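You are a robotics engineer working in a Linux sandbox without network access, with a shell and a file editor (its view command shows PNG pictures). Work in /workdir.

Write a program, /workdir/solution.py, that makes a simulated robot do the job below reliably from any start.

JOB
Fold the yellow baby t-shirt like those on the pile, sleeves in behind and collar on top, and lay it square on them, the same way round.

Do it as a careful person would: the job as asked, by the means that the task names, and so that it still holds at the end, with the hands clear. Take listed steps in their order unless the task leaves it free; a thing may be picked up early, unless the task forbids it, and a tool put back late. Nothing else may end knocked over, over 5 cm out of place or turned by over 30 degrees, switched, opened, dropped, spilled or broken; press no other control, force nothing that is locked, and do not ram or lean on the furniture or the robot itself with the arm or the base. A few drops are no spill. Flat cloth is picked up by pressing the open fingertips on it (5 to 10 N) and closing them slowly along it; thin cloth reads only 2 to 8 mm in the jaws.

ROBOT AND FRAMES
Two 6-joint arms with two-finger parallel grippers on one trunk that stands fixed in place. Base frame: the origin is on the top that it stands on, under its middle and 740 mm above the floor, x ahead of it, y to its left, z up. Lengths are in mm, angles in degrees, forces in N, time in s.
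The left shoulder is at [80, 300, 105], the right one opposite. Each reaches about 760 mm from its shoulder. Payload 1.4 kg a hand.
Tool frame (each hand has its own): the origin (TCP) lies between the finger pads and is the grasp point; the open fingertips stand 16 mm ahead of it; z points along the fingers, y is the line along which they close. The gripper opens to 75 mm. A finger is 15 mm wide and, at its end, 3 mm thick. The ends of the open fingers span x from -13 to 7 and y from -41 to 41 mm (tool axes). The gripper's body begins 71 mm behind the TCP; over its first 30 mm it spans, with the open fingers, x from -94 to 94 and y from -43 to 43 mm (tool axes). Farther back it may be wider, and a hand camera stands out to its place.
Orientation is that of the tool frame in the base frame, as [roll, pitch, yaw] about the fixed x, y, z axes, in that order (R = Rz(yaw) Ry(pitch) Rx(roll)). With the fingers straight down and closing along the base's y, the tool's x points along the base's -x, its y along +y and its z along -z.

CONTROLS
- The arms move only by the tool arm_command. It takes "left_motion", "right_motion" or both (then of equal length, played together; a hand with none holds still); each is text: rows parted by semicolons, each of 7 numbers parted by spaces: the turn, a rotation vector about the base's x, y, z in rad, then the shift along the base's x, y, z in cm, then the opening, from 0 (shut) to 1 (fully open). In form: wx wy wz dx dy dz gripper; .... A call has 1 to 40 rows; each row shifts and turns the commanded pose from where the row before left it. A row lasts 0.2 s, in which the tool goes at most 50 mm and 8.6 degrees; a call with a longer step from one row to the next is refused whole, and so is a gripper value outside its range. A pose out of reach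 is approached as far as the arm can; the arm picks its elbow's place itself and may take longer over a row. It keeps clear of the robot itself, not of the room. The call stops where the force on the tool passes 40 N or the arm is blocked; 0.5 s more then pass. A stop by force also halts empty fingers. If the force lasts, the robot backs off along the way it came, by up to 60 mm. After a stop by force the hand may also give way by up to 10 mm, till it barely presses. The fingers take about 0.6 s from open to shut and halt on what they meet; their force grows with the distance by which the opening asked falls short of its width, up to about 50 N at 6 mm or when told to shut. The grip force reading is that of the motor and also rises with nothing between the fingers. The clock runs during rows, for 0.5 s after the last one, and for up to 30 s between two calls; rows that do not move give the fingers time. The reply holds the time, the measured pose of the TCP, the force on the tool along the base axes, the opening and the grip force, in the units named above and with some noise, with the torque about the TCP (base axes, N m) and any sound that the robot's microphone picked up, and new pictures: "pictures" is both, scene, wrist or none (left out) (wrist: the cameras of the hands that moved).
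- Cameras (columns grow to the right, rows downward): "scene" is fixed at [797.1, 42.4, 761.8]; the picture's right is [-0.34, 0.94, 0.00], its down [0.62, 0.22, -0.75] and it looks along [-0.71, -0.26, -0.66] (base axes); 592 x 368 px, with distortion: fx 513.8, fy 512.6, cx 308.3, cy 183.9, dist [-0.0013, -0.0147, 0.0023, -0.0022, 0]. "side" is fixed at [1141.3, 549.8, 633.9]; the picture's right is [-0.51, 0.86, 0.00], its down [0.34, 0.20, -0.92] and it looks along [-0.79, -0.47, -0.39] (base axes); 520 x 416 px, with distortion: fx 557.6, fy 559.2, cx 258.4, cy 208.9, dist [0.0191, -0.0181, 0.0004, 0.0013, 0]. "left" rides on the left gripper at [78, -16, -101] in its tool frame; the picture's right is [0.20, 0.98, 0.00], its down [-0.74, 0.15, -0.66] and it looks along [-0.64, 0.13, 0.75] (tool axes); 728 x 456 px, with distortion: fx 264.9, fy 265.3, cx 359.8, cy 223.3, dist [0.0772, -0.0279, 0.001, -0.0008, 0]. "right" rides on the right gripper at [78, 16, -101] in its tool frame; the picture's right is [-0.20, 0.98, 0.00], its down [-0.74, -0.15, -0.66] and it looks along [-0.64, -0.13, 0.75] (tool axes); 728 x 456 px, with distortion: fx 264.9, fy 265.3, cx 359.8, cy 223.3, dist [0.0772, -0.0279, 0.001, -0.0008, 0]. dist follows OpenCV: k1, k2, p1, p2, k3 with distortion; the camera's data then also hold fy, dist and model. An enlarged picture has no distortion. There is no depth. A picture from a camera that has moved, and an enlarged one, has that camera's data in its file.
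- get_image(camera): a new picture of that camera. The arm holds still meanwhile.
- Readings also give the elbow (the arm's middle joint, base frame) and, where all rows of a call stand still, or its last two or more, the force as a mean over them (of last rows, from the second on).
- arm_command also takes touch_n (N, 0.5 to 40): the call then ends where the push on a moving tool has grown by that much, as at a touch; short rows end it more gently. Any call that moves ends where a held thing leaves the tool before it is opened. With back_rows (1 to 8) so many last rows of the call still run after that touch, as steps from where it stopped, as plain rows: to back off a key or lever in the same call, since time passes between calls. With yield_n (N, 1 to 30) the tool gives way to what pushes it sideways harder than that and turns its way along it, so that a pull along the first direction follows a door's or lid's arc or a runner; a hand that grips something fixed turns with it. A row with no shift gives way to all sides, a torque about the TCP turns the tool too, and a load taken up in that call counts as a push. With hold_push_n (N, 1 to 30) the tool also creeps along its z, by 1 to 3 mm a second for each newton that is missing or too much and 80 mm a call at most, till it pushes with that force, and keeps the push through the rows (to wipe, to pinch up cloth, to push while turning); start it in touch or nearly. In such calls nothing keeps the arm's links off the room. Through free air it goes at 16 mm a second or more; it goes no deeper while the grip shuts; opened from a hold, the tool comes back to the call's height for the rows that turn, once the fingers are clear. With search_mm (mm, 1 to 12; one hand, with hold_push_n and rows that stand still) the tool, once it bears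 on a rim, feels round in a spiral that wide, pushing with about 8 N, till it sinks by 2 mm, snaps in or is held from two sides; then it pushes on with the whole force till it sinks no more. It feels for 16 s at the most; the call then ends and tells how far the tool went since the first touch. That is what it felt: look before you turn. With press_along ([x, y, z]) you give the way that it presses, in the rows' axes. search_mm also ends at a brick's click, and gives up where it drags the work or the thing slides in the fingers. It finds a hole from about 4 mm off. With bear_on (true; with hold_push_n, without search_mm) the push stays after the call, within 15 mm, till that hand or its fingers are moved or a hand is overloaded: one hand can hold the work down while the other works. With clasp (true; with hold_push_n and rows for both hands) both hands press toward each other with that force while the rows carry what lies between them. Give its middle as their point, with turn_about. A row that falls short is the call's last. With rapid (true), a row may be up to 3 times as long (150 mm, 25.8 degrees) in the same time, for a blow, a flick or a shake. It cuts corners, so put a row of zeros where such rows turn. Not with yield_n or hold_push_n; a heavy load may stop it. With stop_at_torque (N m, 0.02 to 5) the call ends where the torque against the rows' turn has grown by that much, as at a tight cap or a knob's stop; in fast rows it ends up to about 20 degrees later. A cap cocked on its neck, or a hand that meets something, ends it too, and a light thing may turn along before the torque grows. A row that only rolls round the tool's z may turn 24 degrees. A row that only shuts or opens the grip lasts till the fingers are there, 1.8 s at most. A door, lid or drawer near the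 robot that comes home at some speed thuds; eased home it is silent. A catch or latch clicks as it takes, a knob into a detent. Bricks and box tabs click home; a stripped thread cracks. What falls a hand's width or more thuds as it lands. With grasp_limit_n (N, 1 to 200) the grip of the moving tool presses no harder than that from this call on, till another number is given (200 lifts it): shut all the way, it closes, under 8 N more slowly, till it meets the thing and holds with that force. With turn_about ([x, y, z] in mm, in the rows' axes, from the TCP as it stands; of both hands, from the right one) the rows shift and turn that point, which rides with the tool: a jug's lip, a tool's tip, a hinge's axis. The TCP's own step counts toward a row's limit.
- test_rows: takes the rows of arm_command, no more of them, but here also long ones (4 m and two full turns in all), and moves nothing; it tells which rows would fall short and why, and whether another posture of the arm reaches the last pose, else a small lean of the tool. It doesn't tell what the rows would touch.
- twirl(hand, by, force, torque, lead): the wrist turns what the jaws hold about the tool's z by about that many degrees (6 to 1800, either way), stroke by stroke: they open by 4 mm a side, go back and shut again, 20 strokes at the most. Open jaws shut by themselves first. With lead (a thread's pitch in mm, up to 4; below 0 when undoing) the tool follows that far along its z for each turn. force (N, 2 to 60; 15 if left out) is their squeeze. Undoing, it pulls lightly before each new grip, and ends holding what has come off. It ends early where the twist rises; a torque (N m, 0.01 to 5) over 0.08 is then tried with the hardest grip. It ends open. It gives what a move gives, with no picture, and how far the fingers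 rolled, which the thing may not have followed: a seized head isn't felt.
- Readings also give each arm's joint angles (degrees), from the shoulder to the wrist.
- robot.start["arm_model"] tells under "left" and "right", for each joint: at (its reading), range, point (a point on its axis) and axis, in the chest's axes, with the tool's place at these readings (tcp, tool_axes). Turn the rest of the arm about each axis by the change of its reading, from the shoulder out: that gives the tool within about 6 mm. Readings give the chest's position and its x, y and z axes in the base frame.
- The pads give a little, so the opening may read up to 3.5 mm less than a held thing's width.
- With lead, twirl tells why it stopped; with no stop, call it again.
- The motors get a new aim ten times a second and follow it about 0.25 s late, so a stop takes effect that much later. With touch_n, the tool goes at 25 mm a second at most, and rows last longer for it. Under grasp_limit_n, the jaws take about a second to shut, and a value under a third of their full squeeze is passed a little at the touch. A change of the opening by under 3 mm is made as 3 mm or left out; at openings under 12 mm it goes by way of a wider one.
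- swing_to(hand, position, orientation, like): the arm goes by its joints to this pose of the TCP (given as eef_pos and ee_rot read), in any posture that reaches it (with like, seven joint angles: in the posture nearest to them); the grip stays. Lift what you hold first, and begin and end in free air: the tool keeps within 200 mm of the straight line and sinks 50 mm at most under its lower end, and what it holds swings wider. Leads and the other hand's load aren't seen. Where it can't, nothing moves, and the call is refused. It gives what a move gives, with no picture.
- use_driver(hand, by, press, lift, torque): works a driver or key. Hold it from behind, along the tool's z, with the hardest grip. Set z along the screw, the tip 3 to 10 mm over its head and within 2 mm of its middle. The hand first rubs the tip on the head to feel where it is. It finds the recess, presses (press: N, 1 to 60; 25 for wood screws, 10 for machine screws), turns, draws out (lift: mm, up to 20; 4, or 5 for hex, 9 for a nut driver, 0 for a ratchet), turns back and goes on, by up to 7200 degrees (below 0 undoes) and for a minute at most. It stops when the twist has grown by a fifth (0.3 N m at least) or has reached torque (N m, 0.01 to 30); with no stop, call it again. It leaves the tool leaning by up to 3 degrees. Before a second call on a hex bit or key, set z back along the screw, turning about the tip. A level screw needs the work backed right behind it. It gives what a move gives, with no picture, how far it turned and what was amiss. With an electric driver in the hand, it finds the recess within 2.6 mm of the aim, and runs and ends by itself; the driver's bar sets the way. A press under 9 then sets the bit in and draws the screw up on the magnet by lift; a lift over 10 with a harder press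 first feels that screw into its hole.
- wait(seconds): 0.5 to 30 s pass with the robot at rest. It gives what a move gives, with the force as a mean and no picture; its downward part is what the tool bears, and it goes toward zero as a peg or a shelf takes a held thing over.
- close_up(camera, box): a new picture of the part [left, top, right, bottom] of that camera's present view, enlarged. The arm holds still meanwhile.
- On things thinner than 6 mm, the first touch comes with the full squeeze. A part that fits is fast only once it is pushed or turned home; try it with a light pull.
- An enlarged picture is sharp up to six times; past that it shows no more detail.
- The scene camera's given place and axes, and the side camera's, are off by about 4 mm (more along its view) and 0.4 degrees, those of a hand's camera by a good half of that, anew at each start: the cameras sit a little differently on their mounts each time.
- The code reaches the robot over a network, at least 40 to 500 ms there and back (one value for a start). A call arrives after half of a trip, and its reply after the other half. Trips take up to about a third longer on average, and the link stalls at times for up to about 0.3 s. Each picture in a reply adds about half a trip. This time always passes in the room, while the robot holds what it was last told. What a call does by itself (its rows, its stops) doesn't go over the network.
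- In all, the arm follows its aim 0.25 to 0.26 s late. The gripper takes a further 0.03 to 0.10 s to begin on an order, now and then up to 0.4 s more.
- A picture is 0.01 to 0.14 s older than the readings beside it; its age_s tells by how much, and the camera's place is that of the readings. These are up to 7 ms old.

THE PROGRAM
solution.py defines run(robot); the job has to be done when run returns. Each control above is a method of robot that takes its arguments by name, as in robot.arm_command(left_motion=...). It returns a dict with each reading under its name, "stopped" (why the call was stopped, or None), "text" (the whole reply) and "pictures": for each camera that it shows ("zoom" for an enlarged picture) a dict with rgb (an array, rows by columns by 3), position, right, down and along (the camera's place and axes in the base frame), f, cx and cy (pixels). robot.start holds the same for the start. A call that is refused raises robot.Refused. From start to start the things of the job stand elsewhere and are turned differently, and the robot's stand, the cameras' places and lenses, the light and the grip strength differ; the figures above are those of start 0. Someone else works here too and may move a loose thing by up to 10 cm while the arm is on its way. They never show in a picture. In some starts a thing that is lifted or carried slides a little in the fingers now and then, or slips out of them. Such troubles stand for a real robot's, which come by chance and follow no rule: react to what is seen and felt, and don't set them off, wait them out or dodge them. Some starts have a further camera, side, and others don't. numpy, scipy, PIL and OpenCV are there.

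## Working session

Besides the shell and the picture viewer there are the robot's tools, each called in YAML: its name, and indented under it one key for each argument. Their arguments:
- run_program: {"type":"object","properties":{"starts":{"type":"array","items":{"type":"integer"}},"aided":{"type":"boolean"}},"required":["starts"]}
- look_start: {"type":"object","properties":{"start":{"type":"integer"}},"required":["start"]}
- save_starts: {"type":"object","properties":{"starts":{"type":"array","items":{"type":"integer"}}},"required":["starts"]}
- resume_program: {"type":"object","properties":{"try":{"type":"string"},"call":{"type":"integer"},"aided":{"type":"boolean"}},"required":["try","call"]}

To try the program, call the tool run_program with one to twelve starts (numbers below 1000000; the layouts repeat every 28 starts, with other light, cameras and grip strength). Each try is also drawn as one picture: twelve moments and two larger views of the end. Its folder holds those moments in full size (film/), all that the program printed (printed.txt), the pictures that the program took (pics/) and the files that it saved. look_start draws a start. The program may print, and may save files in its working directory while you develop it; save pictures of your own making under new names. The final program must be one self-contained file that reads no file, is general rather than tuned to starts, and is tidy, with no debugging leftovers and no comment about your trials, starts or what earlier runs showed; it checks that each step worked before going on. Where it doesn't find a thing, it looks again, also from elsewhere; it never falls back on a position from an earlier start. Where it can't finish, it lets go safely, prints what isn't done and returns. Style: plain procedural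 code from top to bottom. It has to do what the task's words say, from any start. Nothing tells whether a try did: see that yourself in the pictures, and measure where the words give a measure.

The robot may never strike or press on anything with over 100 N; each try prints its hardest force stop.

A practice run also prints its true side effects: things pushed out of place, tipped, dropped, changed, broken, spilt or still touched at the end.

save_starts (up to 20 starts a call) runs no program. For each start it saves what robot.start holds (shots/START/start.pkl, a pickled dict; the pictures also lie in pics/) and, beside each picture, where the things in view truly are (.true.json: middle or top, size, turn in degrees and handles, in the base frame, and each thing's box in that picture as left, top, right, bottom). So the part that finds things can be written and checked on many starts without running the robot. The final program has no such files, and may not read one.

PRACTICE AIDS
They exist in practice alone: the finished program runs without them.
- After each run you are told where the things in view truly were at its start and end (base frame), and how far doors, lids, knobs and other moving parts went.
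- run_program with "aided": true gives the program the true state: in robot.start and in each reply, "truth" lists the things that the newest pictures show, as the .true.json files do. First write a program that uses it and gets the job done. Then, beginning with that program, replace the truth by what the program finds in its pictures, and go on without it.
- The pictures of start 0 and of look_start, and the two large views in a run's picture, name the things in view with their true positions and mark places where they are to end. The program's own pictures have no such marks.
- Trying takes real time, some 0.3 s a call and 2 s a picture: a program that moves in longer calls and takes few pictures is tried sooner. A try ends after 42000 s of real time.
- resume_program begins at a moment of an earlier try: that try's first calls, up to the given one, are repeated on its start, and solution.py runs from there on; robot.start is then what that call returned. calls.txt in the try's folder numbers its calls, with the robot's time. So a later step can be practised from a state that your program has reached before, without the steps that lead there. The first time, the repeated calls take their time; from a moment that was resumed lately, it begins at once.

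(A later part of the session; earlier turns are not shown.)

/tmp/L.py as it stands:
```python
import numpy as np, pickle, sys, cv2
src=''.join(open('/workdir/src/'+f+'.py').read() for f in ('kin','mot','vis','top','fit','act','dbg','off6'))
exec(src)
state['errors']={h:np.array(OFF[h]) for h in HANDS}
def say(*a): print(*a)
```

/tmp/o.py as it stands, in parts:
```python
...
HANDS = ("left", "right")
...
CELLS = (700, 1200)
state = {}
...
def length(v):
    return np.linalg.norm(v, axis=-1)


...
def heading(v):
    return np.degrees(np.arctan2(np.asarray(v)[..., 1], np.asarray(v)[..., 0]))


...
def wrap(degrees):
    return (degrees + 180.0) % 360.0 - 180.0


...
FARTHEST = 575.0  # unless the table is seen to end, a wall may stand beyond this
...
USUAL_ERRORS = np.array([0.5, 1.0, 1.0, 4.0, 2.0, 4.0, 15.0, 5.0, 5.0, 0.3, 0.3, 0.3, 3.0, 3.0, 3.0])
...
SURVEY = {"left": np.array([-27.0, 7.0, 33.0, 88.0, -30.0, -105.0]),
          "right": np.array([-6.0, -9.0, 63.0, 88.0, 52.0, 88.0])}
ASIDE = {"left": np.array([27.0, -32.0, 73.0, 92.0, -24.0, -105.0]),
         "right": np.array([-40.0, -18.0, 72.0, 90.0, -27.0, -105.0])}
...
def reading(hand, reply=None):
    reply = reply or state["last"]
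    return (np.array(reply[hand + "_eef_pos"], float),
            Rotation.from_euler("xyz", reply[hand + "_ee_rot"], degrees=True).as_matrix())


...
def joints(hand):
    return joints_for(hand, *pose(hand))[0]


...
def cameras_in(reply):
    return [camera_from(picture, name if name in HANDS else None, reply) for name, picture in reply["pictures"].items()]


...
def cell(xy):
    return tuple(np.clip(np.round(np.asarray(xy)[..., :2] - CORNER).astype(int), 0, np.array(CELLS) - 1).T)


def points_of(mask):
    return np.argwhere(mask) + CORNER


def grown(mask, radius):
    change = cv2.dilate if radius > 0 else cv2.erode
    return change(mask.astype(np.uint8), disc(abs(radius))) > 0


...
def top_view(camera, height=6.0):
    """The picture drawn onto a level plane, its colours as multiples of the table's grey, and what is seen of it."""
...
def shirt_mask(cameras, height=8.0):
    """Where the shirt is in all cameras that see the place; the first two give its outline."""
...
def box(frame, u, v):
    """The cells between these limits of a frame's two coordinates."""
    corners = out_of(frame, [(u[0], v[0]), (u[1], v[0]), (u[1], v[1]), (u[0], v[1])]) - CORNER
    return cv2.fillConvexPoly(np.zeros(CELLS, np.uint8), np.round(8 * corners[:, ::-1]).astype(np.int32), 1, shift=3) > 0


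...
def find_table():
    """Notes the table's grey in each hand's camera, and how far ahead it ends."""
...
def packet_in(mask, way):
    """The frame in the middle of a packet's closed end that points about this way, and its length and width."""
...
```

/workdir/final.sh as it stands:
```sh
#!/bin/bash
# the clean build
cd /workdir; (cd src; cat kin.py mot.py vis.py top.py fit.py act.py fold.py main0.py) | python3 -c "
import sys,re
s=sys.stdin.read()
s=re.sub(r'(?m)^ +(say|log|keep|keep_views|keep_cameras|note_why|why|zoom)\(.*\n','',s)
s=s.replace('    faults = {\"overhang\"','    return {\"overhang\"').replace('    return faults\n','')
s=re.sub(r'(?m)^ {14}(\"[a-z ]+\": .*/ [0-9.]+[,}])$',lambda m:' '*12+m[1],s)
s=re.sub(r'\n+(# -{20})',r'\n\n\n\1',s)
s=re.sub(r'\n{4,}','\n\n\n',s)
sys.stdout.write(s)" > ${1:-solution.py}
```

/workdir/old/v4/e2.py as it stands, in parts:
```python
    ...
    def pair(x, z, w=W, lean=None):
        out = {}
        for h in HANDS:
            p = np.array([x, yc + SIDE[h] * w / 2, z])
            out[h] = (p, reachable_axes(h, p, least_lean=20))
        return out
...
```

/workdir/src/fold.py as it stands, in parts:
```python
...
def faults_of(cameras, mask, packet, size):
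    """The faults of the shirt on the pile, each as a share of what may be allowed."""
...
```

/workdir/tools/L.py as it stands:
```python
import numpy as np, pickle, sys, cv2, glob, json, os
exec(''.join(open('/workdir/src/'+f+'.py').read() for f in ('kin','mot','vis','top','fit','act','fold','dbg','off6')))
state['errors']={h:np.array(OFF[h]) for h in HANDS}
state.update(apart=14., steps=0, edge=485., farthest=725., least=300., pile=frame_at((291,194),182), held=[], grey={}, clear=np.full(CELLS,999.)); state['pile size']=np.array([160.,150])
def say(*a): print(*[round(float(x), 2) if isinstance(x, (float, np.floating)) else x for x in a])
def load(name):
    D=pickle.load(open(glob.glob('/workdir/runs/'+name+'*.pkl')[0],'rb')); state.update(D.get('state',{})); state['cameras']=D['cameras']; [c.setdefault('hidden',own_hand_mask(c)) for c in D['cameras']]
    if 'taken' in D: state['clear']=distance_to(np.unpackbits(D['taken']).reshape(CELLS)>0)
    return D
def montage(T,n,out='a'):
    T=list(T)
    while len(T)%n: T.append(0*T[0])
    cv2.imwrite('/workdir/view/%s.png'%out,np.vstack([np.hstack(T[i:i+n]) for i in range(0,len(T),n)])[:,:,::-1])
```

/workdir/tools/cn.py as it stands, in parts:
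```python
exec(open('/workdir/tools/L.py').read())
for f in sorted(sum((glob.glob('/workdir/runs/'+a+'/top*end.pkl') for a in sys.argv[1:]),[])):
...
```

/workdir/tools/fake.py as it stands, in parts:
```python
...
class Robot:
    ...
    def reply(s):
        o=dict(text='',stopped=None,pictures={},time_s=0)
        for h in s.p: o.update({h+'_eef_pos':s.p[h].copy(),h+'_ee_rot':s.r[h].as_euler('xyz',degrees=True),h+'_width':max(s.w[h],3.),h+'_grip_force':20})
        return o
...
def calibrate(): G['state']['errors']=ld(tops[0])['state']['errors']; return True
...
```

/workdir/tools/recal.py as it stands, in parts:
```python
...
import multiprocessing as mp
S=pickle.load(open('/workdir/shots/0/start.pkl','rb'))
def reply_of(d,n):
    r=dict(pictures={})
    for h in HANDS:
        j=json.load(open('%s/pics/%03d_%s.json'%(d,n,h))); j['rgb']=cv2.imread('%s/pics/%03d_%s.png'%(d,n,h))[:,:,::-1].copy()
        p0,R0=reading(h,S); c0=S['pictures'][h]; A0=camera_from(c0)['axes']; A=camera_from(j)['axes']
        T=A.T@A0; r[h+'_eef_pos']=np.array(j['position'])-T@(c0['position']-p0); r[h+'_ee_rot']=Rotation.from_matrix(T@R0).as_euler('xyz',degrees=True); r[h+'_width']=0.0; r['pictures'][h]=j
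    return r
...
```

```bash
cd /tmp; REFUSE=8 python3 /workdir/tools/fake.py /tmp/f.py 077_start256 /tmp/r.txt; tail -4 r.txt; echo; grep -n -i "say\|keep\|debug\|start [0-9]\|trial\|truth\|pickle\|open(" f.py; sed -n '/^# -* looking/,/^def faults_of/p' f.py | head -215
```

```text
Not done: the t-shirt is not neatly folded and stacked: test
11 1
[[[316.0, 385.0, 297.0], np.float64(44.0025)], [[296.0, 17.0, 48.0], np.float64(0.0)]]{'pictures': 'none'}
refused
[[[317.0, 386.0, 100.0], np.float64(0.0)], [[296.0, 17.0, 53.0], np.float64(0.0)]]{'pictures': 'none'}
[[[317.0, 386.0, 139.0], np.float64(44.0025)], [[295.0, 16.0, 94.0], np.float64(44.0025)]]{'pictures': 'none'}
322:    """A way for both arms to these joint angles (a hand with none stays) that keeps them clear of each other."""
# ---------------------------------------------------------------- looking

MOST_STEPS = 95


def find_table():
    """Notes the table's grey in each hand's camera, and how far ahead it ends."""
    cameras = views_from(SURVEY)
    state["edge"] = min(map(table_edge, cameras))
    state["farthest"] += 150.0 * (state["edge"] < FARTHEST)
    state["grey"] = {camera["hand"]: camera["grey"] for camera in cameras}


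def find_things(height=8.0):
    """Notes where the pile and the basket stand; gives the cameras that have looked, and the shirt's cells."""
    state["steps"] += 1
    if state["steps"] > MOST_STEPS:
        raise Failed("it has not come out right in many tries")
    for further in ([], [PARKED], [OUTWARD]):
        cameras, found = [], []
        for postures in (*further, ASIDE, SURVEY):
            views = views_from(postures) + ([look("scene")] if postures is PARKED else [])
            found += [(length(pile[0][0] - view["position"][:2]), pile)
                      for view, pile in zip(views, map(pile_in, views)) if pile]
            cameras = views + cameras
        if found:
            state["pile"], state["pile size"] = min(found, key=lambda sight: sight[0])[1]
        mask = shirt_mask(cameras, height)
        if "pile" in state and mask.sum() > 6000:
            pile = box(state["pile"], *np.outer(state["pile size"] - 30.0, (-0.5, 0.5)))
            basket = np.any(list(map(basket_cells, cameras[2:4])), 0)
            state["clear"] = np.minimum(distance_to(pile) - 15.0, distance_to(basket)).clip(0.0)
            return cameras, mask
    raise Failed("it is not to be seen" if "pile" in state else "the pile of folded shirts is not to be seen")


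def lane(half):
    """The y about which something of this half width lies clear of pile and basket, and in reach of both hands."""
    taken = points_of(state["clear"] < 1.0)[:, 1]
    return min(np.min(taken[taken > 0.0], initial=300.0) - 25.0 - half, -50.0)


# ---------------------------------------------------------------- spreading the shirt out

def laying(spots, inwards, wide, apart, hang, end, line, run, **grip):
    """Lifts the shirt till it hangs, turns the spots' line, and draws it down over the length run to the frame end."""
    middle = np.mean(spots, 0)
    turn = wrap(line - heading(spots[0] - spots[-1])) * (len(spots) - 1)
    hub = out_of(end, (np.clip(into(end, middle)[0], 130.0, 200.0), 0.0))
    close, low = length(spots[0] - spots[-1]), min(hang, run - 20.0)
    way = [(0.85 * middle + 0.15 * hub, 80.0 + 4.0 * floor_at(middle), 0.0, close, 0.0),
           ((middle + hub) / 2, 0.85 * hang, 0.4, close, 0.0),
           (hub, hang + 30.0, 1.0, close, 0.0), (hub, hang + 30.0, 1.0, wide, 0.0)]
    way += [(out_of(end, (u, 0.0)), z, 1.0, apart, tilt) for u, z, tilt in (
        (run, hang + 15.0, 0.0), (0.75 * run, low - 40.0, 0.0), (40.0, 25.0, 10.0), (0.0, 14.0, 15.0))]
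    ways = [[stop(xy + gap / 2 * toward(heading(spot - middle) + share * turn), z, share * turn, tilt * end[1][0])
             for xy, z, share, gap, tilt in way] for spot in spots]
    return action(spots, inwards, ways, BRUSH_OFF, **grip)


def aside():
    """Where a lay across the table ends, clear of the pile."""
    return frame_at((min(state["edge"] - 135.0, 310.0), lane(100.0) + 50.0), -90.0)


def spreadings(corners, edge, run, apart=None):
    """Ways to lay the shirt across the table by one corner, or toward the robot by two that are held that far apart."""
    spots = [point + (26.0 if edge else 14.0) * inward for point, inward, _ in corners]
    inwards = [inward for _, inward, _ in corners]
    if len(corners) == 1:
        ways = [(0.0, 0.0, 385.0, aside(), 0.0, run)]
    else:
        wide, spans = (apart, (apart, 0.88 * apart, 0.75 * apart)) if apart else (410.0, (330.0,))
        lines = sorted((90.0, -90.0), key=lambda line: abs(wrap(line - heading(spots[0] - spots[1]))))
        ways = [(wide, gap, 250.0 if wide > 300.0 else 290.0, frame_at((x, lane(gap / 2 + 22.0)), 0.0), line, 520.0 - x)
                for gap in spans for x in (190.0, 205.0, 230.0) for line in lines]
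    return (laying(spots, inwards, *way, slack=45.0 if edge else 90.0, thick=28.0, edge=edge) for way in ways)


def lay(plan, mask, layings):
    """Lays the shirt by the plan. Two hands first draw it taut and go on by the layings for that span; gives it."""
    span, pair = 0.0, len(plan["jobs"]) == 2
    if not grab(plan, mask, max(job["thick"] for job in plan["jobs"].values()) / 2):
        state["held"] = state["held"] if state["moved"] else [job["spot"] for job in plan["jobs"].values()]
        return span
    if pair and carry(plan, 0, 3):
        move(paths_of(plan, stops_of(plan, 3, 4)), speed=8.0, touch_n=6.0)
        left, right = (p + axes @ FINGERTIPS for p, axes in map(pose, HANDS))
        span = length(left - right)
        plan = replanned(plan, layings(0.96 * span)) or plan
    finish(plan, 4 * pair)
    state["held"] = [job["end"] for job in plan["jobs"].values()]
    return span


def spread(mask):
    """Opens the shirt out: by two corners if they lie far apart, else by the one that hung lowest the last time."""
    middle = points_of(mask)[distance_to(~mask)[mask].argmax()]
    held = state["held"] or [middle]
    corners = corners_of(grown(grown(mask, -5), 5) & box(frame_at((0, 0), 0), (0, state["edge"]), (-900, 900)))
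    corners = [corner for corner in corners if state["clear"][cell(corner[0])] > 15.0 and not floor_at(middle)]

    def farthest_from(places):
        return sorted(corners, key=lambda corner: 0.8 * max(corner[2], 70.0) - length(corner[0] - places).min())

    least = 240.0 if mask.sum() > 50000 else state["least"]
    pairs = [(first, second) for first in farthest_from(held)[:2] for second in farthest_from([first[0]])
             if length(first[0] - held).min() > 70.0 and length(first[0] - second[0]) > least]
    choices = itertools.product((430.0, 250.0), pairs + list(zip(farthest_from(held))), (True, False))
    for run, chosen, edge in (*choices, (250.0, [(middle, toward(0.0), 180.0)], False)):
        plan = first_plan(spreadings(chosen, edge, run))
        if plan:
            break
    else:
        raise Failed("the shirt is out of reach")
    state["least"] = min(state["least"] - 20.0, 335.0) if len(chosen) == 1 else np.inf
    if lay(plan, mask, partial(spreadings, chosen, edge, run)) > 320.0:
        state["least"] = 200.0


def folding_place(sleeve):
    """Where the hem is to lie for the shirt to be on the table, with this much room for its left sleeve."""
    x = np.clip(state["edge"] - 315.0, 120.0, 170.0)
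    outline = [(u, min(sleeve, HALF_WIDTH + 25.0)) for u in (0.0, 60.0, 120.0)]
    outline += [(u, sleeve) for u in (200.0, 250.0, 300.0)]
    free = [y for y in range(-170, -19, 5) if state["clear"][cell(np.add(outline, (x, y)))].min() > 15.0]
    return frame_at((x, max(free, default=-170.0)), 0.0)


def hem_layings(spots, hem, end, runs, apart=None):
    """Ways to lay the shirt by the corners of its hem, held that far apart, to the frame end."""
    return (laying(spots, [hem[1][0]] * 2, apart or 220.0, apart or 204.0, 303.0, end, heading(end[1][1]), run,
                   slack=45.0) for run in runs)


def hem_plan(mask, hem, face_up):
    """The plan and the layings that take the shirt face down to the folding place or else part of the way round.

    Also tells whether they go all the way.
    """
    spots = []
    for side in SIDES[::-1] if face_up else SIDES:
        v = side * (edge_at(mask, hem, 24.0, side) - 24.0)
        spots.append(out_of(hem, (extent(mask, hem, 0, v)[0] + 22.0, v)))
    x, y = np.clip(folding_place(200.0)[0] + (25.0, 0.0), (158.0, -135.0), (np.inf, -25.0))
    for direct, end, runs in ((True, frame_at((max(x, 85.0 - 0.7 * y), y), 0.0), (368.0, 340.0)),
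                              (False, aside(), (340.0, 290.0, 240.0, 190.0))):
        layings = partial(hem_layings, spots, hem, end, runs)
        plan = first_plan(layings())
        if plan:
            return plan, layings, direct
    return None


def flat_frame(mask, hem):
    """The frame of the shirt if it lies flat with its sleeves out and its collar ahead, else None."""
    rows = np.array([30.0, 70.0, 110.0, 150.0])
    edges = np.array([extent(mask, hem, 1, u) for u in rows])
    slope, start = np.polyfit(rows, edges.mean(1), 1)
    frame = frame_at(out_of(hem, (0.0, start + 30.0 * slope)), heading(hem[1][0]) + np.degrees(slope) / 2)
    ends = [out_of(frame, (extent(mask, frame, 0, v)[1], v)) for v in (-85.0, -42.0, 0.0, 42.0, 85.0)]
    short = [(u - into(frame, end)[0]) * (end[0] < state["edge"] - 12.0)
             for u, end in zip((304, 325, 315, 325, 304), ends)]
    sleeves = [(side * into(frame, points_of(mask))[:, 1]).max() for side in SIDES]
    flat = np.ptp(edges, axis=1).min() > 2 * HALF_WIDTH - 12.0 and max(short) < 22.0 and min(sleeves) > 144.0
    way = heading(frame[1][0]) + heading((SHIRT_LENGTH, 0.8 * neck_in(mask, frame)))
    return frame_at(frame[0], way) if flat and abs(way) < 30.0 else None


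def flatten():
    """Works on the shirt till it lies flat and face down; gives its cells and its frame."""
    lays_left, smoothed, state["held"] = 0, False, []
    while True:
        cameras, mask = find_things()
        hem = hem_in(mask, state["held"])
        face_up = hem and is_face_up(cameras, mask, hem)
        frame = hem and not face_up and flat_frame(mask, hem)
        found = hem and lays_left > 0 and not (frame and smoothed) and hem_plan(mask, hem, face_up)
        smoothed = found and not face_up
        if found:
            plan, layings, direct = found
            lay(plan, mask, layings)
            lays_left -= 1 + 2 * direct
        elif frame:
            return mask, frame
        else:
            spread(mask)
            lays_left = 7


# ---------------------------------------------------------------- folding and stacking

PACKET = np.array([166.0, 146.0])  # the length and width to which the shirt is folded
STACKED = np.array([176.0, 160.0])  # and those that it then takes, like the shirts of the pile
TURNED = 168.0  # the way in which its collar points once it is turned over
ROWS = {"body": np.array([20.0, 60.0, 100.0]), "sleeve": np.array([150.0, 195.0, 240.0, 280.0])}


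def edges_of(mask, frame, side, parts=ROWS):
    return np.array([edge_at(mask, frame, u, side) for part in parts for u in ROWS[part]])


def followed(before, frame, side):
    """The shirt's cells and frame after a step that has left its hem and this side's edge as they were."""
    after, rows, own = find_things(9.0)[1], np.linspace(30.0, 170.0, 6), into(frame, points_of(before))
    edges, points, fits = [edge_at(before, frame, u, side) for u in rows], points_of(after), []
    for way in heading(frame[1][0]) + np.array([0.0, -20.0, 20.0]):
        now = frame_at(out_of(frame_at(points.mean(0), way), -own.mean(0)), way)
        for _ in range(4):
            ahead = np.percentile(into(now, points)[:, 0], 2) - np.percentile(own[:, 0], 2)
            off = side * np.subtract([edge_at(after, now, u + ahead, side) for u in rows], edges)
            slope, start = np.polyfit(rows, off, 1)
            now = frame_at(out_of(now, (ahead, start)), heading(now[1][0]) + heading((1.0, slope)))
        fits.append((off.std() + 100.0 * (~before[cell(out_of(frame, into(now, points)))]).mean(), now))
    misfit, now = min(fits, key=lambda fit: fit[0])
```

```bash
cd /workdir; sed -i 's/Failed("the shirt is out of reach")/Failed("it is out of reach")/' src/fold.py; ./final.sh; python3 -c "import solution"; cp solution.py old/final078.py; cp -r src old/src078
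```

```text
(no output)
```

run_program:
  starts: [263,264,265,266,267,268,269,270,271,272,273,274]

```text
start 263: the program ran to its end; ended at 318 s after 104 calls; force stops 0; side effects: none; picture: runs/078_start263/film.png
truly, at the start (base frame, mm): baby t-shirt middle [274.0, -42.0, 28.0], its own corners (two of the hem, then the upper outer ends) [[299.0, -23.0, 1.0], [270.0, 2.0, 1.0], [214.0, -59.0, 1.0], [345.0, 29.0, 24.0]], the middle of its top edge [329.0, -101.0, 8.0], 25% lying open; folded baby t-shirt middle [244.0, 263.0, 30.0], turned 98.0 degrees; folded baby t-shirt middle [248.0, 261.0, 10.0], turned 95.0 degrees
truly, at the end (base frame, mm): baby t-shirt middle [245.0, 270.0, 54.0], its own corners (two of the hem, then the upper outer ends) [[198.0, 234.0, 46.0], [174.0, 321.0, 45.0], [184.0, 318.0, 52.0], [211.0, 226.0, 50.0]], the middle of its top edge [149.0, 258.0, 37.0], 29% lying open
The t-shirt lies folded on the pile.

start 264: the program ran to its end; ended at 633 s after 205 calls; force stops 0; side effects: none; picture: runs/078_start264/film.png
truly, at the start (base frame, mm): baby t-shirt middle [194.0, -146.0, 28.0], its own corners (two of the hem, then the upper outer ends) [[225.0, -142.0, 1.0], [212.0, -106.0, 1.0], [134.0, -131.0, 1.0], [290.0, -119.0, 24.0]], the middle of its top edge [213.0, -225.0, 8.0], 25% lying open; folded baby t-shirt middle [224.0, 141.0, 30.0], turned 90.0 degrees; folded baby t-shirt middle [227.0, 138.0, 10.0], turned 88.0 degrees
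truly, at the end (base frame, mm): baby t-shirt middle [228.0, 142.0, 53.0], its own corners (two of the hem, then the upper outer ends) [[182.0, 76.0, 48.0], [185.0, 197.0, 48.0], [163.0, 125.0, 45.0], [168.0, 116.0, 42.0]], the middle of its top edge [124.0, 126.0, 28.0], 34% lying open; folded baby t-shirt middle [224.0, 141.0, 30.0], turned 90.0 degrees
The t-shirt lies folded on the pile.

start 265: the program ran to its end; ended at 1988 s after 661 calls; force stops 0; side effects: none; picture: runs/078_start265/film.png
truly, at the start (base frame, mm): baby t-shirt middle [310.0, -201.0, 28.0], its own corners (two of the hem, then the upper outer ends) [[327.0, -175.0, 1.0], [291.0, -162.0, 1.0], [262.0, -239.0, 1.0], [350.0, -109.0, 24.0]], the middle of its top edge [384.0, -236.0, 8.0], 25% lying open; folded baby t-shirt middle [300.0, 166.0, 30.0], turned 94.0 degrees; folded baby t-shirt middle [304.0, 163.0, 10.0], turned 91.0 degrees
truly, at the end (base frame, mm): baby t-shirt middle [305.0, 171.0, 54.0], its own corners (two of the hem, then the upper outer ends) [[248.0, 91.0, 46.0], [252.0, 219.0, 45.0], [261.0, 224.0, 51.0], [258.0, 178.0, 49.0]], the middle of its top edge [202.0, 175.0, 38.0], 31% lying open; folded baby t-shirt middle [300.0, 166.0, 30.0], turned 93.0 degrees
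The t-shirt lies folded on the pile.

start 266: the program ran to its end; ended at 469 s after 156 calls; force stops 0; side effects: none; picture: runs/078_start266/film.png
truly, at the start (base frame, mm): baby t-shirt middle [211.0, -153.0, 28.0], its own corners (two of the hem, then the upper outer ends) [[189.0, -175.0, 1.0], [222.0, -195.0, 1.0], [266.0, -125.0, 1.0], [153.0, -235.0, 24.0]], the middle of its top edge [146.0, -104.0, 8.0], 25% lying open; shallow wash basket middle [395.0, 307.0, 28.0], turned -76.0 degrees; folded baby t-shirt middle [186.0, -504.0, 30.0], turned -82.0 degrees; folded baby t-shirt middle [182.0, -502.0, 10.0], turned -85.0 degrees
truly, at the end (base frame, mm): baby t-shirt middle [174.0, -501.0, 55.0], its own corners (two of the hem, then the upper outer ends) [[240.0, -436.0, 48.0], [255.0, -530.0, 48.0], [186.0, -560.0, 58.0], [203.0, -500.0, 47.0]], the middle of its top edge [261.0, -492.0, 42.0], 27% lying open
The t-shirt lies folded on the pile.

start 267: the program ran to its end; ended at 563 s after 190 calls; force stops 0; side effects: none; picture: runs/078_start267/film.png
truly, at the start (base frame, mm): baby t-shirt middle [315.0, -203.0, 28.0], its own corners (two of the hem, then the upper outer ends) [[344.0, -190.0, 1.0], [321.0, -159.0, 1.0], [254.0, -208.0, 1.0], [399.0, -148.0, 24.0]], the middle of its top edge [357.0, -272.0, 8.0], 25% lying open; folded baby t-shirt middle [287.0, 167.0, 30.0], turned 95.0 degrees; folded baby t-shirt middle [291.0, 165.0, 10.0], turned 92.0 degrees
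truly, at the end (base frame, mm): baby t-shirt middle [293.0, 163.0, 54.0], its own corners (two of the hem, then the upper outer ends) [[227.0, 100.0, 43.0], [226.0, 178.0, 48.0], [250.0, 200.0, 53.0], [270.0, 186.0, 49.0]], the middle of its top edge [196.0, 160.0, 39.0], 27% lying open; folded baby t-shirt middle [287.0, 167.0, 30.0], turned 95.0 degrees
The t-shirt lies folded on the pile.

start 268: the program ran to its end; ended at 356 s after 111 calls; force stops 0; side effects: none; picture: runs/078_start268/film.png
truly, at the start (base frame, mm): baby t-shirt middle [263.0, -129.0, 28.0], its own corners (two of the hem, then the upper outer ends) [[288.0, -110.0, 1.0], [258.0, -85.0, 1.0], [204.0, -147.0, 1.0], [332.0, -57.0, 24.0]], the middle of its top edge [320.0, -187.0, 8.0], 25% lying open; folded baby t-shirt middle [300.0, 190.0, 30.0], turned 89.0 degrees; folded baby t-shirt middle [303.0, 187.0, 10.0], turned 87.0 degrees
truly, at the end (base frame, mm): baby t-shirt middle [303.0, 207.0, 54.0], its own corners (two of the hem, then the upper outer ends) [[240.0, 144.0, 47.0], [244.0, 234.0, 51.0], [292.0, 233.0, 49.0], [278.0, 187.0, 45.0]], the middle of its top edge [207.0, 214.0, 37.0], 30% lying open
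The t-shirt lies folded on the pile.

start 269: the program ran to its end; ended at 944 s after 309 calls; force stops 0; side effects: none; picture: runs/078_start269/film.png
truly, at the start (base frame, mm): baby t-shirt middle [277.0, -228.0, 28.0], its own corners (two of the hem, then the upper outer ends) [[294.0, -202.0, 1.0], [259.0, -188.0, 1.0], [228.0, -264.0, 1.0], [319.0, -137.0, 24.0]], the middle of its top edge [350.0, -264.0, 8.0], 25% lying open; folded baby t-shirt middle [270.0, 141.0, 30.0], turned 95.0 degrees; folded baby t-shirt middle [274.0, 139.0, 10.0], turned 92.0 degrees
truly, at the end (base frame, mm): baby t-shirt middle [282.0, 143.0, 53.0], its own corners (two of the hem, then the upper outer ends) [[205.0, 96.0, 49.0], [214.0, 182.0, 48.0], [270.0, 191.0, 50.0], [250.0, 159.0, 44.0]], the middle of its top edge [192.0, 121.0, 43.0], 30% lying open; folded baby t-shirt middle [270.0, 141.0, 30.0], turned 94.0 degrees
The t-shirt lies folded on the pile.

start 270: the program ran to its end; ended at 375 s after 127 calls; force stops 0; side effects: none; picture: runs/078_start270/film.png
truly, at the start (base frame, mm): baby t-shirt middle [229.0, -177.0, 28.0], its own corners (two of the hem, then the upper outer ends) [[250.0, -154.0, 1.0], [216.0, -136.0, 1.0], [175.0, -207.0, 1.0], [283.0, -93.0, 24.0]], the middle of its top edge [296.0, -223.0, 8.0], 25% lying open; folded baby t-shirt middle [275.0, 144.0, 30.0], turned 87.0 degrees; folded baby t-shirt middle [278.0, 141.0, 10.0], turned 85.0 degrees
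truly, at the end (base frame, mm): baby t-shirt middle [279.0, 141.0, 55.0], its own corners (two of the hem, then the upper outer ends) [[202.0, 115.0, 54.0], [229.0, 189.0, 55.0], [240.0, 127.0, 52.0], [248.0, 154.0, 48.0]], the middle of its top edge [184.0, 134.0, 40.0], 30% lying open; folded baby t-shirt middle [275.0, 144.0, 30.0], turned 87.0 degrees
The t-shirt lies folded on the pile.

start 271: the program ran to its end; ended at 1734 s after 549 calls; force stops 0; side effects: none; picture: runs/078_start271/film.png
truly, at the start (base frame, mm): baby t-shirt middle [217.0, -186.0, 28.0], its own corners (two of the hem, then the upper outer ends) [[189.0, -200.0, 1.0], [214.0, -230.0, 1.0], [278.0, -179.0, 1.0], [136.0, -244.0, 24.0]], the middle of its top edge [172.0, -119.0, 8.0], 25% lying open; shallow wash basket middle [394.0, 261.0, 28.0], turned -79.0 degrees; folded baby t-shirt middle [139.0, -537.0, 30.0], turned -86.0 degrees; folded baby t-shirt middle [135.0, -535.0, 10.0], turned -88.0 degrees
truly, at the end (base frame, mm): baby t-shirt middle [131.0, -538.0, 54.0], its own corners (two of the hem, then the upper outer ends) [[214.0, -525.0, 42.0], [169.0, -604.0, 46.0], [149.0, -602.0, 53.0], [169.0, -543.0, 47.0]], the middle of its top edge [214.0, -589.0, 41.0], 29% lying open
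The t-shirt lies folded on the pile.

start 272: the program ran to its end; ended at 320 s after 111 calls; force stops 0; side effects: none; picture: runs/078_start272/film.png
truly, at the start (base frame, mm): baby t-shirt middle [263.0, -246.0, 28.0], its own corners (two of the hem, then the upper outer ends) [[289.0, -229.0, 1.0], [262.0, -202.0, 1.0], [203.0, -260.0, 1.0], [338.0, -180.0, 24.0]], the middle of its top edge [315.0, -309.0, 8.0], 25% lying open; folded baby t-shirt middle [302.0, 163.0, 30.0], turned 85.0 degrees; folded baby t-shirt middle [305.0, 160.0, 10.0], turned 83.0 degrees
truly, at the end (base frame, mm): baby t-shirt middle [306.0, 165.0, 52.0], its own corners (two of the hem, then the upper outer ends) [[227.0, 120.0, 51.0], [245.0, 224.0, 44.0], [288.0, 225.0, 60.0], [280.0, 181.0, 45.0]], the middle of its top edge [210.0, 167.0, 38.0], 32% lying open; folded baby t-shirt middle [302.0, 163.0, 30.0], turned 85.0 degrees
The t-shirt lies folded on the pile.

start 273: the program ran to its end; ended at 349 s after 118 calls; force stops 0; side effects: none; picture: runs/078_start273/film.png
truly, at the start (base frame, mm): baby t-shirt middle [288.0, -178.0, 28.0], its own corners (two of the hem, then the upper outer ends) [[306.0, -153.0, 1.0], [271.0, -138.0, 1.0], [237.0, -214.0, 1.0], [333.0, -89.0, 24.0]], the middle of its top edge [359.0, -218.0, 8.0], 25% lying open; folded baby t-shirt middle [306.0, 208.0, 30.0], turned 90.0 degrees; folded baby t-shirt middle [310.0, 206.0, 10.0], turned 88.0 degrees
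truly, at the end (base frame, mm): baby t-shirt middle [313.0, 219.0, 54.0], its own corners (two of the hem, then the upper outer ends) [[240.0, 170.0, 46.0], [253.0, 281.0, 44.0], [295.0, 280.0, 61.0], [272.0, 169.0, 52.0]], the middle of its top edge [218.0, 220.0, 40.0], 29% lying open
The t-shirt lies folded on the pile.

start 274: the program ran to its end; ended at 361 s after 127 calls; force stops 0; side effects: none; picture: runs/078_start274/film.png
truly, at the start (base frame, mm): baby t-shirt middle [273.0, -189.0, 28.0], its own corners (two of the hem, then the upper outer ends) [[303.0, -181.0, 1.0], [285.0, -147.0, 1.0], [212.0, -185.0, 1.0], [364.0, -148.0, 24.0]], the middle of its top edge [305.0, -264.0, 8.0], 25% lying open; folded baby t-shirt middle [279.0, 180.0, 30.0], turned 96.0 degrees; folded baby t-shirt middle [283.0, 177.0, 10.0], turned 93.0 degrees
truly, at the end (base frame, mm): baby t-shirt middle [285.0, 179.0, 57.0], its own corners (two of the hem, then the upper outer ends) [[217.0, 118.0, 51.0], [220.0, 225.0, 45.0], [250.0, 251.0, 51.0], [263.0, 174.0, 54.0]], the middle of its top edge [189.0, 178.0, 42.0], 29% lying open; folded baby t-shirt middle [279.0, 180.0, 30.0], turned 96.0 degrees
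The t-shirt lies folded on the pile.
```

```bash
cd /workdir
cat > tools/P.py <<'EOF'
# loads the pictures of a run of the clean build
exec(open('/workdir/tools/L.py').read())
from PIL import Image
keep=zoom=keep_views=keep_cameras=lambda *a,**k:None
S0=pickle.load(open('/workdir/shots/0/start.pkl','rb')); MOUNT={}
def axes_of(p):
    u,_,v=np.linalg.svd(np.array([p['right'],p['down'],p['along']],float)); return u@v
for h in HANDS:
    p,a=reading(h,S0); c=S0['pictures'][h]; MOUNT[h]=a.T@(np.array(c['position'])-p), axes_of(c)@a
def reply_of(d,n,rgb=True,w=0.):
    r={'pictures':{}}
    for h in HANDS:
        f='%s/pics/%03d_%s'%(d,n,h)
        if not os.path.exists(f+'.json'): return None
        c=json.load(open(f+'.json')); a=axes_of(c).T@MOUNT[h][1]
        if rgb: c['rgb']=np.array(Image.open(f+'.png').convert('RGB'))
        r['pictures'][h]=c; r[h+'_eef_pos']=np.array(c['position'])-a@MOUNT[h][0]; r[h+'_ee_rot']=Rotation.from_matrix(a).as_euler('xyz',degrees=True); r[h+'_width']=w
    return r
def open_run(d):
    """calibrates; gives the list of (aside, survey) picture numbers"""
    global views_from
    ns=[n for n in sorted({int(os.path.basename(f).split('_')[0]) for f in glob.glob(d+'/pics/*left.json')}) if n and reply_of(d,n,False)]
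    state.update(grey={},farthest=FARTHEST); state.pop('pile',None); state['errors']={h:0*USUAL_ERRORS for h in HANDS}
    it=iter(ns)
    def views_from(*a): state['last']=reply_of(d,next(it)); return cameras_in(state['last'])
    if os.path.exists(d+'/cal.pkl'): state['errors']=pickle.load(open(d+'/cal.pkl','rb')); it=iter(ns[12:])
    else: calibrate(); pickle.dump(state['errors'],open(d+'/cal.pkl','wb'))
    find_table()
    def near(n,P):
        state['last']=reply_of(d,n,False); return max(np.abs(joints(h)-P[h]).max() for h in HANDS)<8
    return [(a,b) for a,b in zip(ns[13:],ns[14:]) if near(a,ASIDE) and near(b,SURVEY)]
def cams(d,pair):
    out=[]
    for n in pair[::-1]:
        state['last']=reply_of(d,n); cs=cameras_in(state['last']); [top_view(c) for c in cs]; out+=cs
    found=[(length(p[0][0]-c['position'][:2]),p) for c,p in zip(out,map(pile_in,out)) if p]
    if found: state['pile'],state['pile size']=min(found,key=lambda s:s[0])[1]
    state['fresh']=bool(found); return out
EOF
cat > tools/fin.py <<'EOF'
# fin.py RUNGLOB : the last state of clean runs
exec(open('/workdir/tools/P.py').read())
T=[]; k=1.7; H=130
for d in sorted(sum((glob.glob('/workdir/runs/'+a) for a in sys.argv[1:]),[])):
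    out=[]; say=lambda *a: out.extend(a)
    pairs=open_run(d); cams(d,pairs[0]); p0=state['pile']; cams(d,pairs[-2]); C=cams(d,pairs[-1]); out.clear()
    m=shirt_mask(C,58.); mid=points_of(m).mean(0); packet,size=packet_in(m,heading(state['pile'][1][0])); F=faults_of(C,m,packet,size)
    c=min(C,key=lambda c:length(c['position'][:2]-mid)+(m&~top_view(c,65)[1]).sum()/10)
    im=np.clip(top_view(c,62)[0]*135,0,255).astype(np.uint8); dots=np.indices(CELLS).sum(0)%8<3
    pb=box(p0,(-84,94),(-81,81)); im[pb&~grown(pb,-1)&dots]=(0,0,255); im[m&~grown(m,-1)&dots]=(255,0,255)
    q=cell(p0[0]); im=np.pad(im,((H,H),(H,H),(0,0)))[q[0]:q[0]+2*H,q[1]:q[1]+2*H][::-1,::-1]
    im=cv2.resize(im,None,fx=k,fy=k,interpolation=cv2.INTER_CUBIC); fm=lambda a:' '.join('%d'%round(v) for v in a)
    cv2.putText(im,d[-3:],(3,18),0,0.7,(255,0,0),2); T.append(im)
    print(d[-3:],'steps',len(pairs),'size',size,'beyond',fm(out[1]),'| faults',fm(out[3]),'| pile moved',state['pile'][0]-p0[0],round(wrap(heading(state['pile'][1][0])-heading(p0[1][0]))))
montage(T,4,os.environ.get('O','a'))
EOF
timeout 570 python3 tools/fin.py '078*'
```

```text
263 steps 10 size [178. 157.] beyond -3 6 6 -9 | faults 38 44 31 54 4 67 -4 15 27 48 0 | pile moved [0. 0.] 0
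264 steps 22 size [184. 172.] beyond 4 5 -2 14 | faults 83 10 36 47 7 62 29 75 25 2 0 | pile moved [-0.  1.] -1
265 steps 67 size [182. 164.] beyond -1 6 1 4 | faults 34 5 12 45 14 34 39 27 14 16 0 | pile moved [-0. -1.] 0
266 steps 16 size [162. 153.] beyond 0 -14 -11 4 | faults 24 68 73 37 5 12 74 13 49 25 0 | pile moved [-1. -0.] 0
267 steps 19 size [173. 154.] beyond -4 3 -12 7 | faults 41 59 42 37 37 17 2 25 -6 29 0 | pile moved [-0.  1.] 1
268 steps 11 size [171. 158.] beyond -4 0 9 -11 | faults 51 53 30 36 12 40 5 68 9 9 67 | pile moved [0. 0.] 1
269 steps 31 size [171. 163.] beyond 1 -6 -6 9 | faults 50 31 35 48 24 25 -5 60 20 18 62 | pile moved [1. 1.] 0
270 steps 13 size [170. 162.] beyond -6 -1 -4 8 | faults 47 29 39 28 20 18 -1 52 0 24 0 | pile moved [-1.  0.] 0
271 steps 58 size [176. 155.] beyond 10 1 5 -2 | faults 56 11 39 33 101 28 21 106 16 64 0 | pile moved [0. 1.] -19
272 steps 11 size [174. 166.] beyond -2 0 1 5 | faults 32 12 19 46 5 34 17 6 -22 4 0 | pile moved [-1. -0.] 0Traceback (most recent call last):
  File "/workdir/tools/fin.py", line 6, in <module>
    pairs=open_run(d); cams(d,pairs[0]); p0=state['pile']; cams(d,pairs[-2]); C=cams(d,pairs[-1]); out.clear()
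                                            ~~~~~^^^^^^^^
KeyError: 'pile'
```

View /workdir/view/a.png

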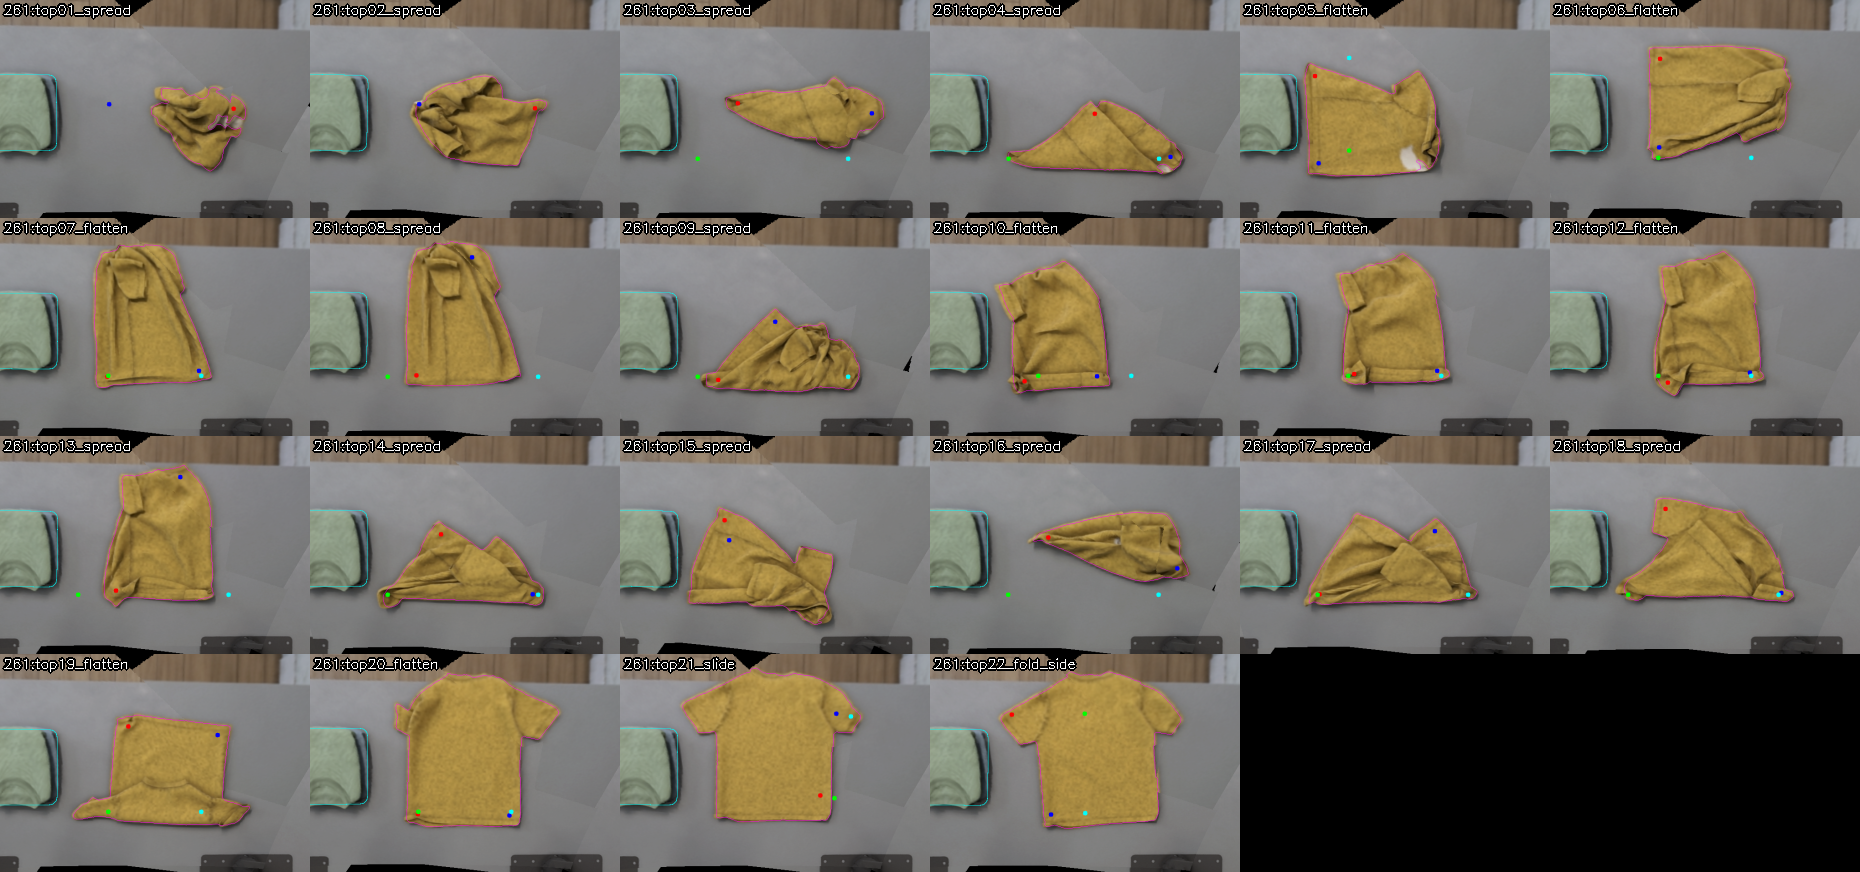

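```bash
cd /workdir; sed -i "s/cams(d,pairs\[0\]); p0=/n0=next(i for i,p in enumerate(pairs) if cams(d,p) and 'pile' in state); p0=/; s/'steps',len(pairs)/'first',n0,'steps',len(pairs)/" tools/fin.py; timeout 570 python3 tools/fin.py '078*' | tail -3
```

```text
272 first 0 steps 11 size [174. 166.] beyond -2 0 1 5 | faults 32 12 19 46 5 34 17 6 -22 4 0 | pile moved [-1. -0.] 0
273 first 1 steps 12 size [178. 159.] beyond -1 1 12 -12 | faults 68 57 20 60 17 56 -3 27 0 18 0 | pile moved [0. 0.] 1
274 first 0 steps 12 size [178. 161.] beyond -4 6 -5 7 | faults 40 25 12 42 5 35 -20 36 -5 28 0 | pile moved [ 0. -0.] 0
```

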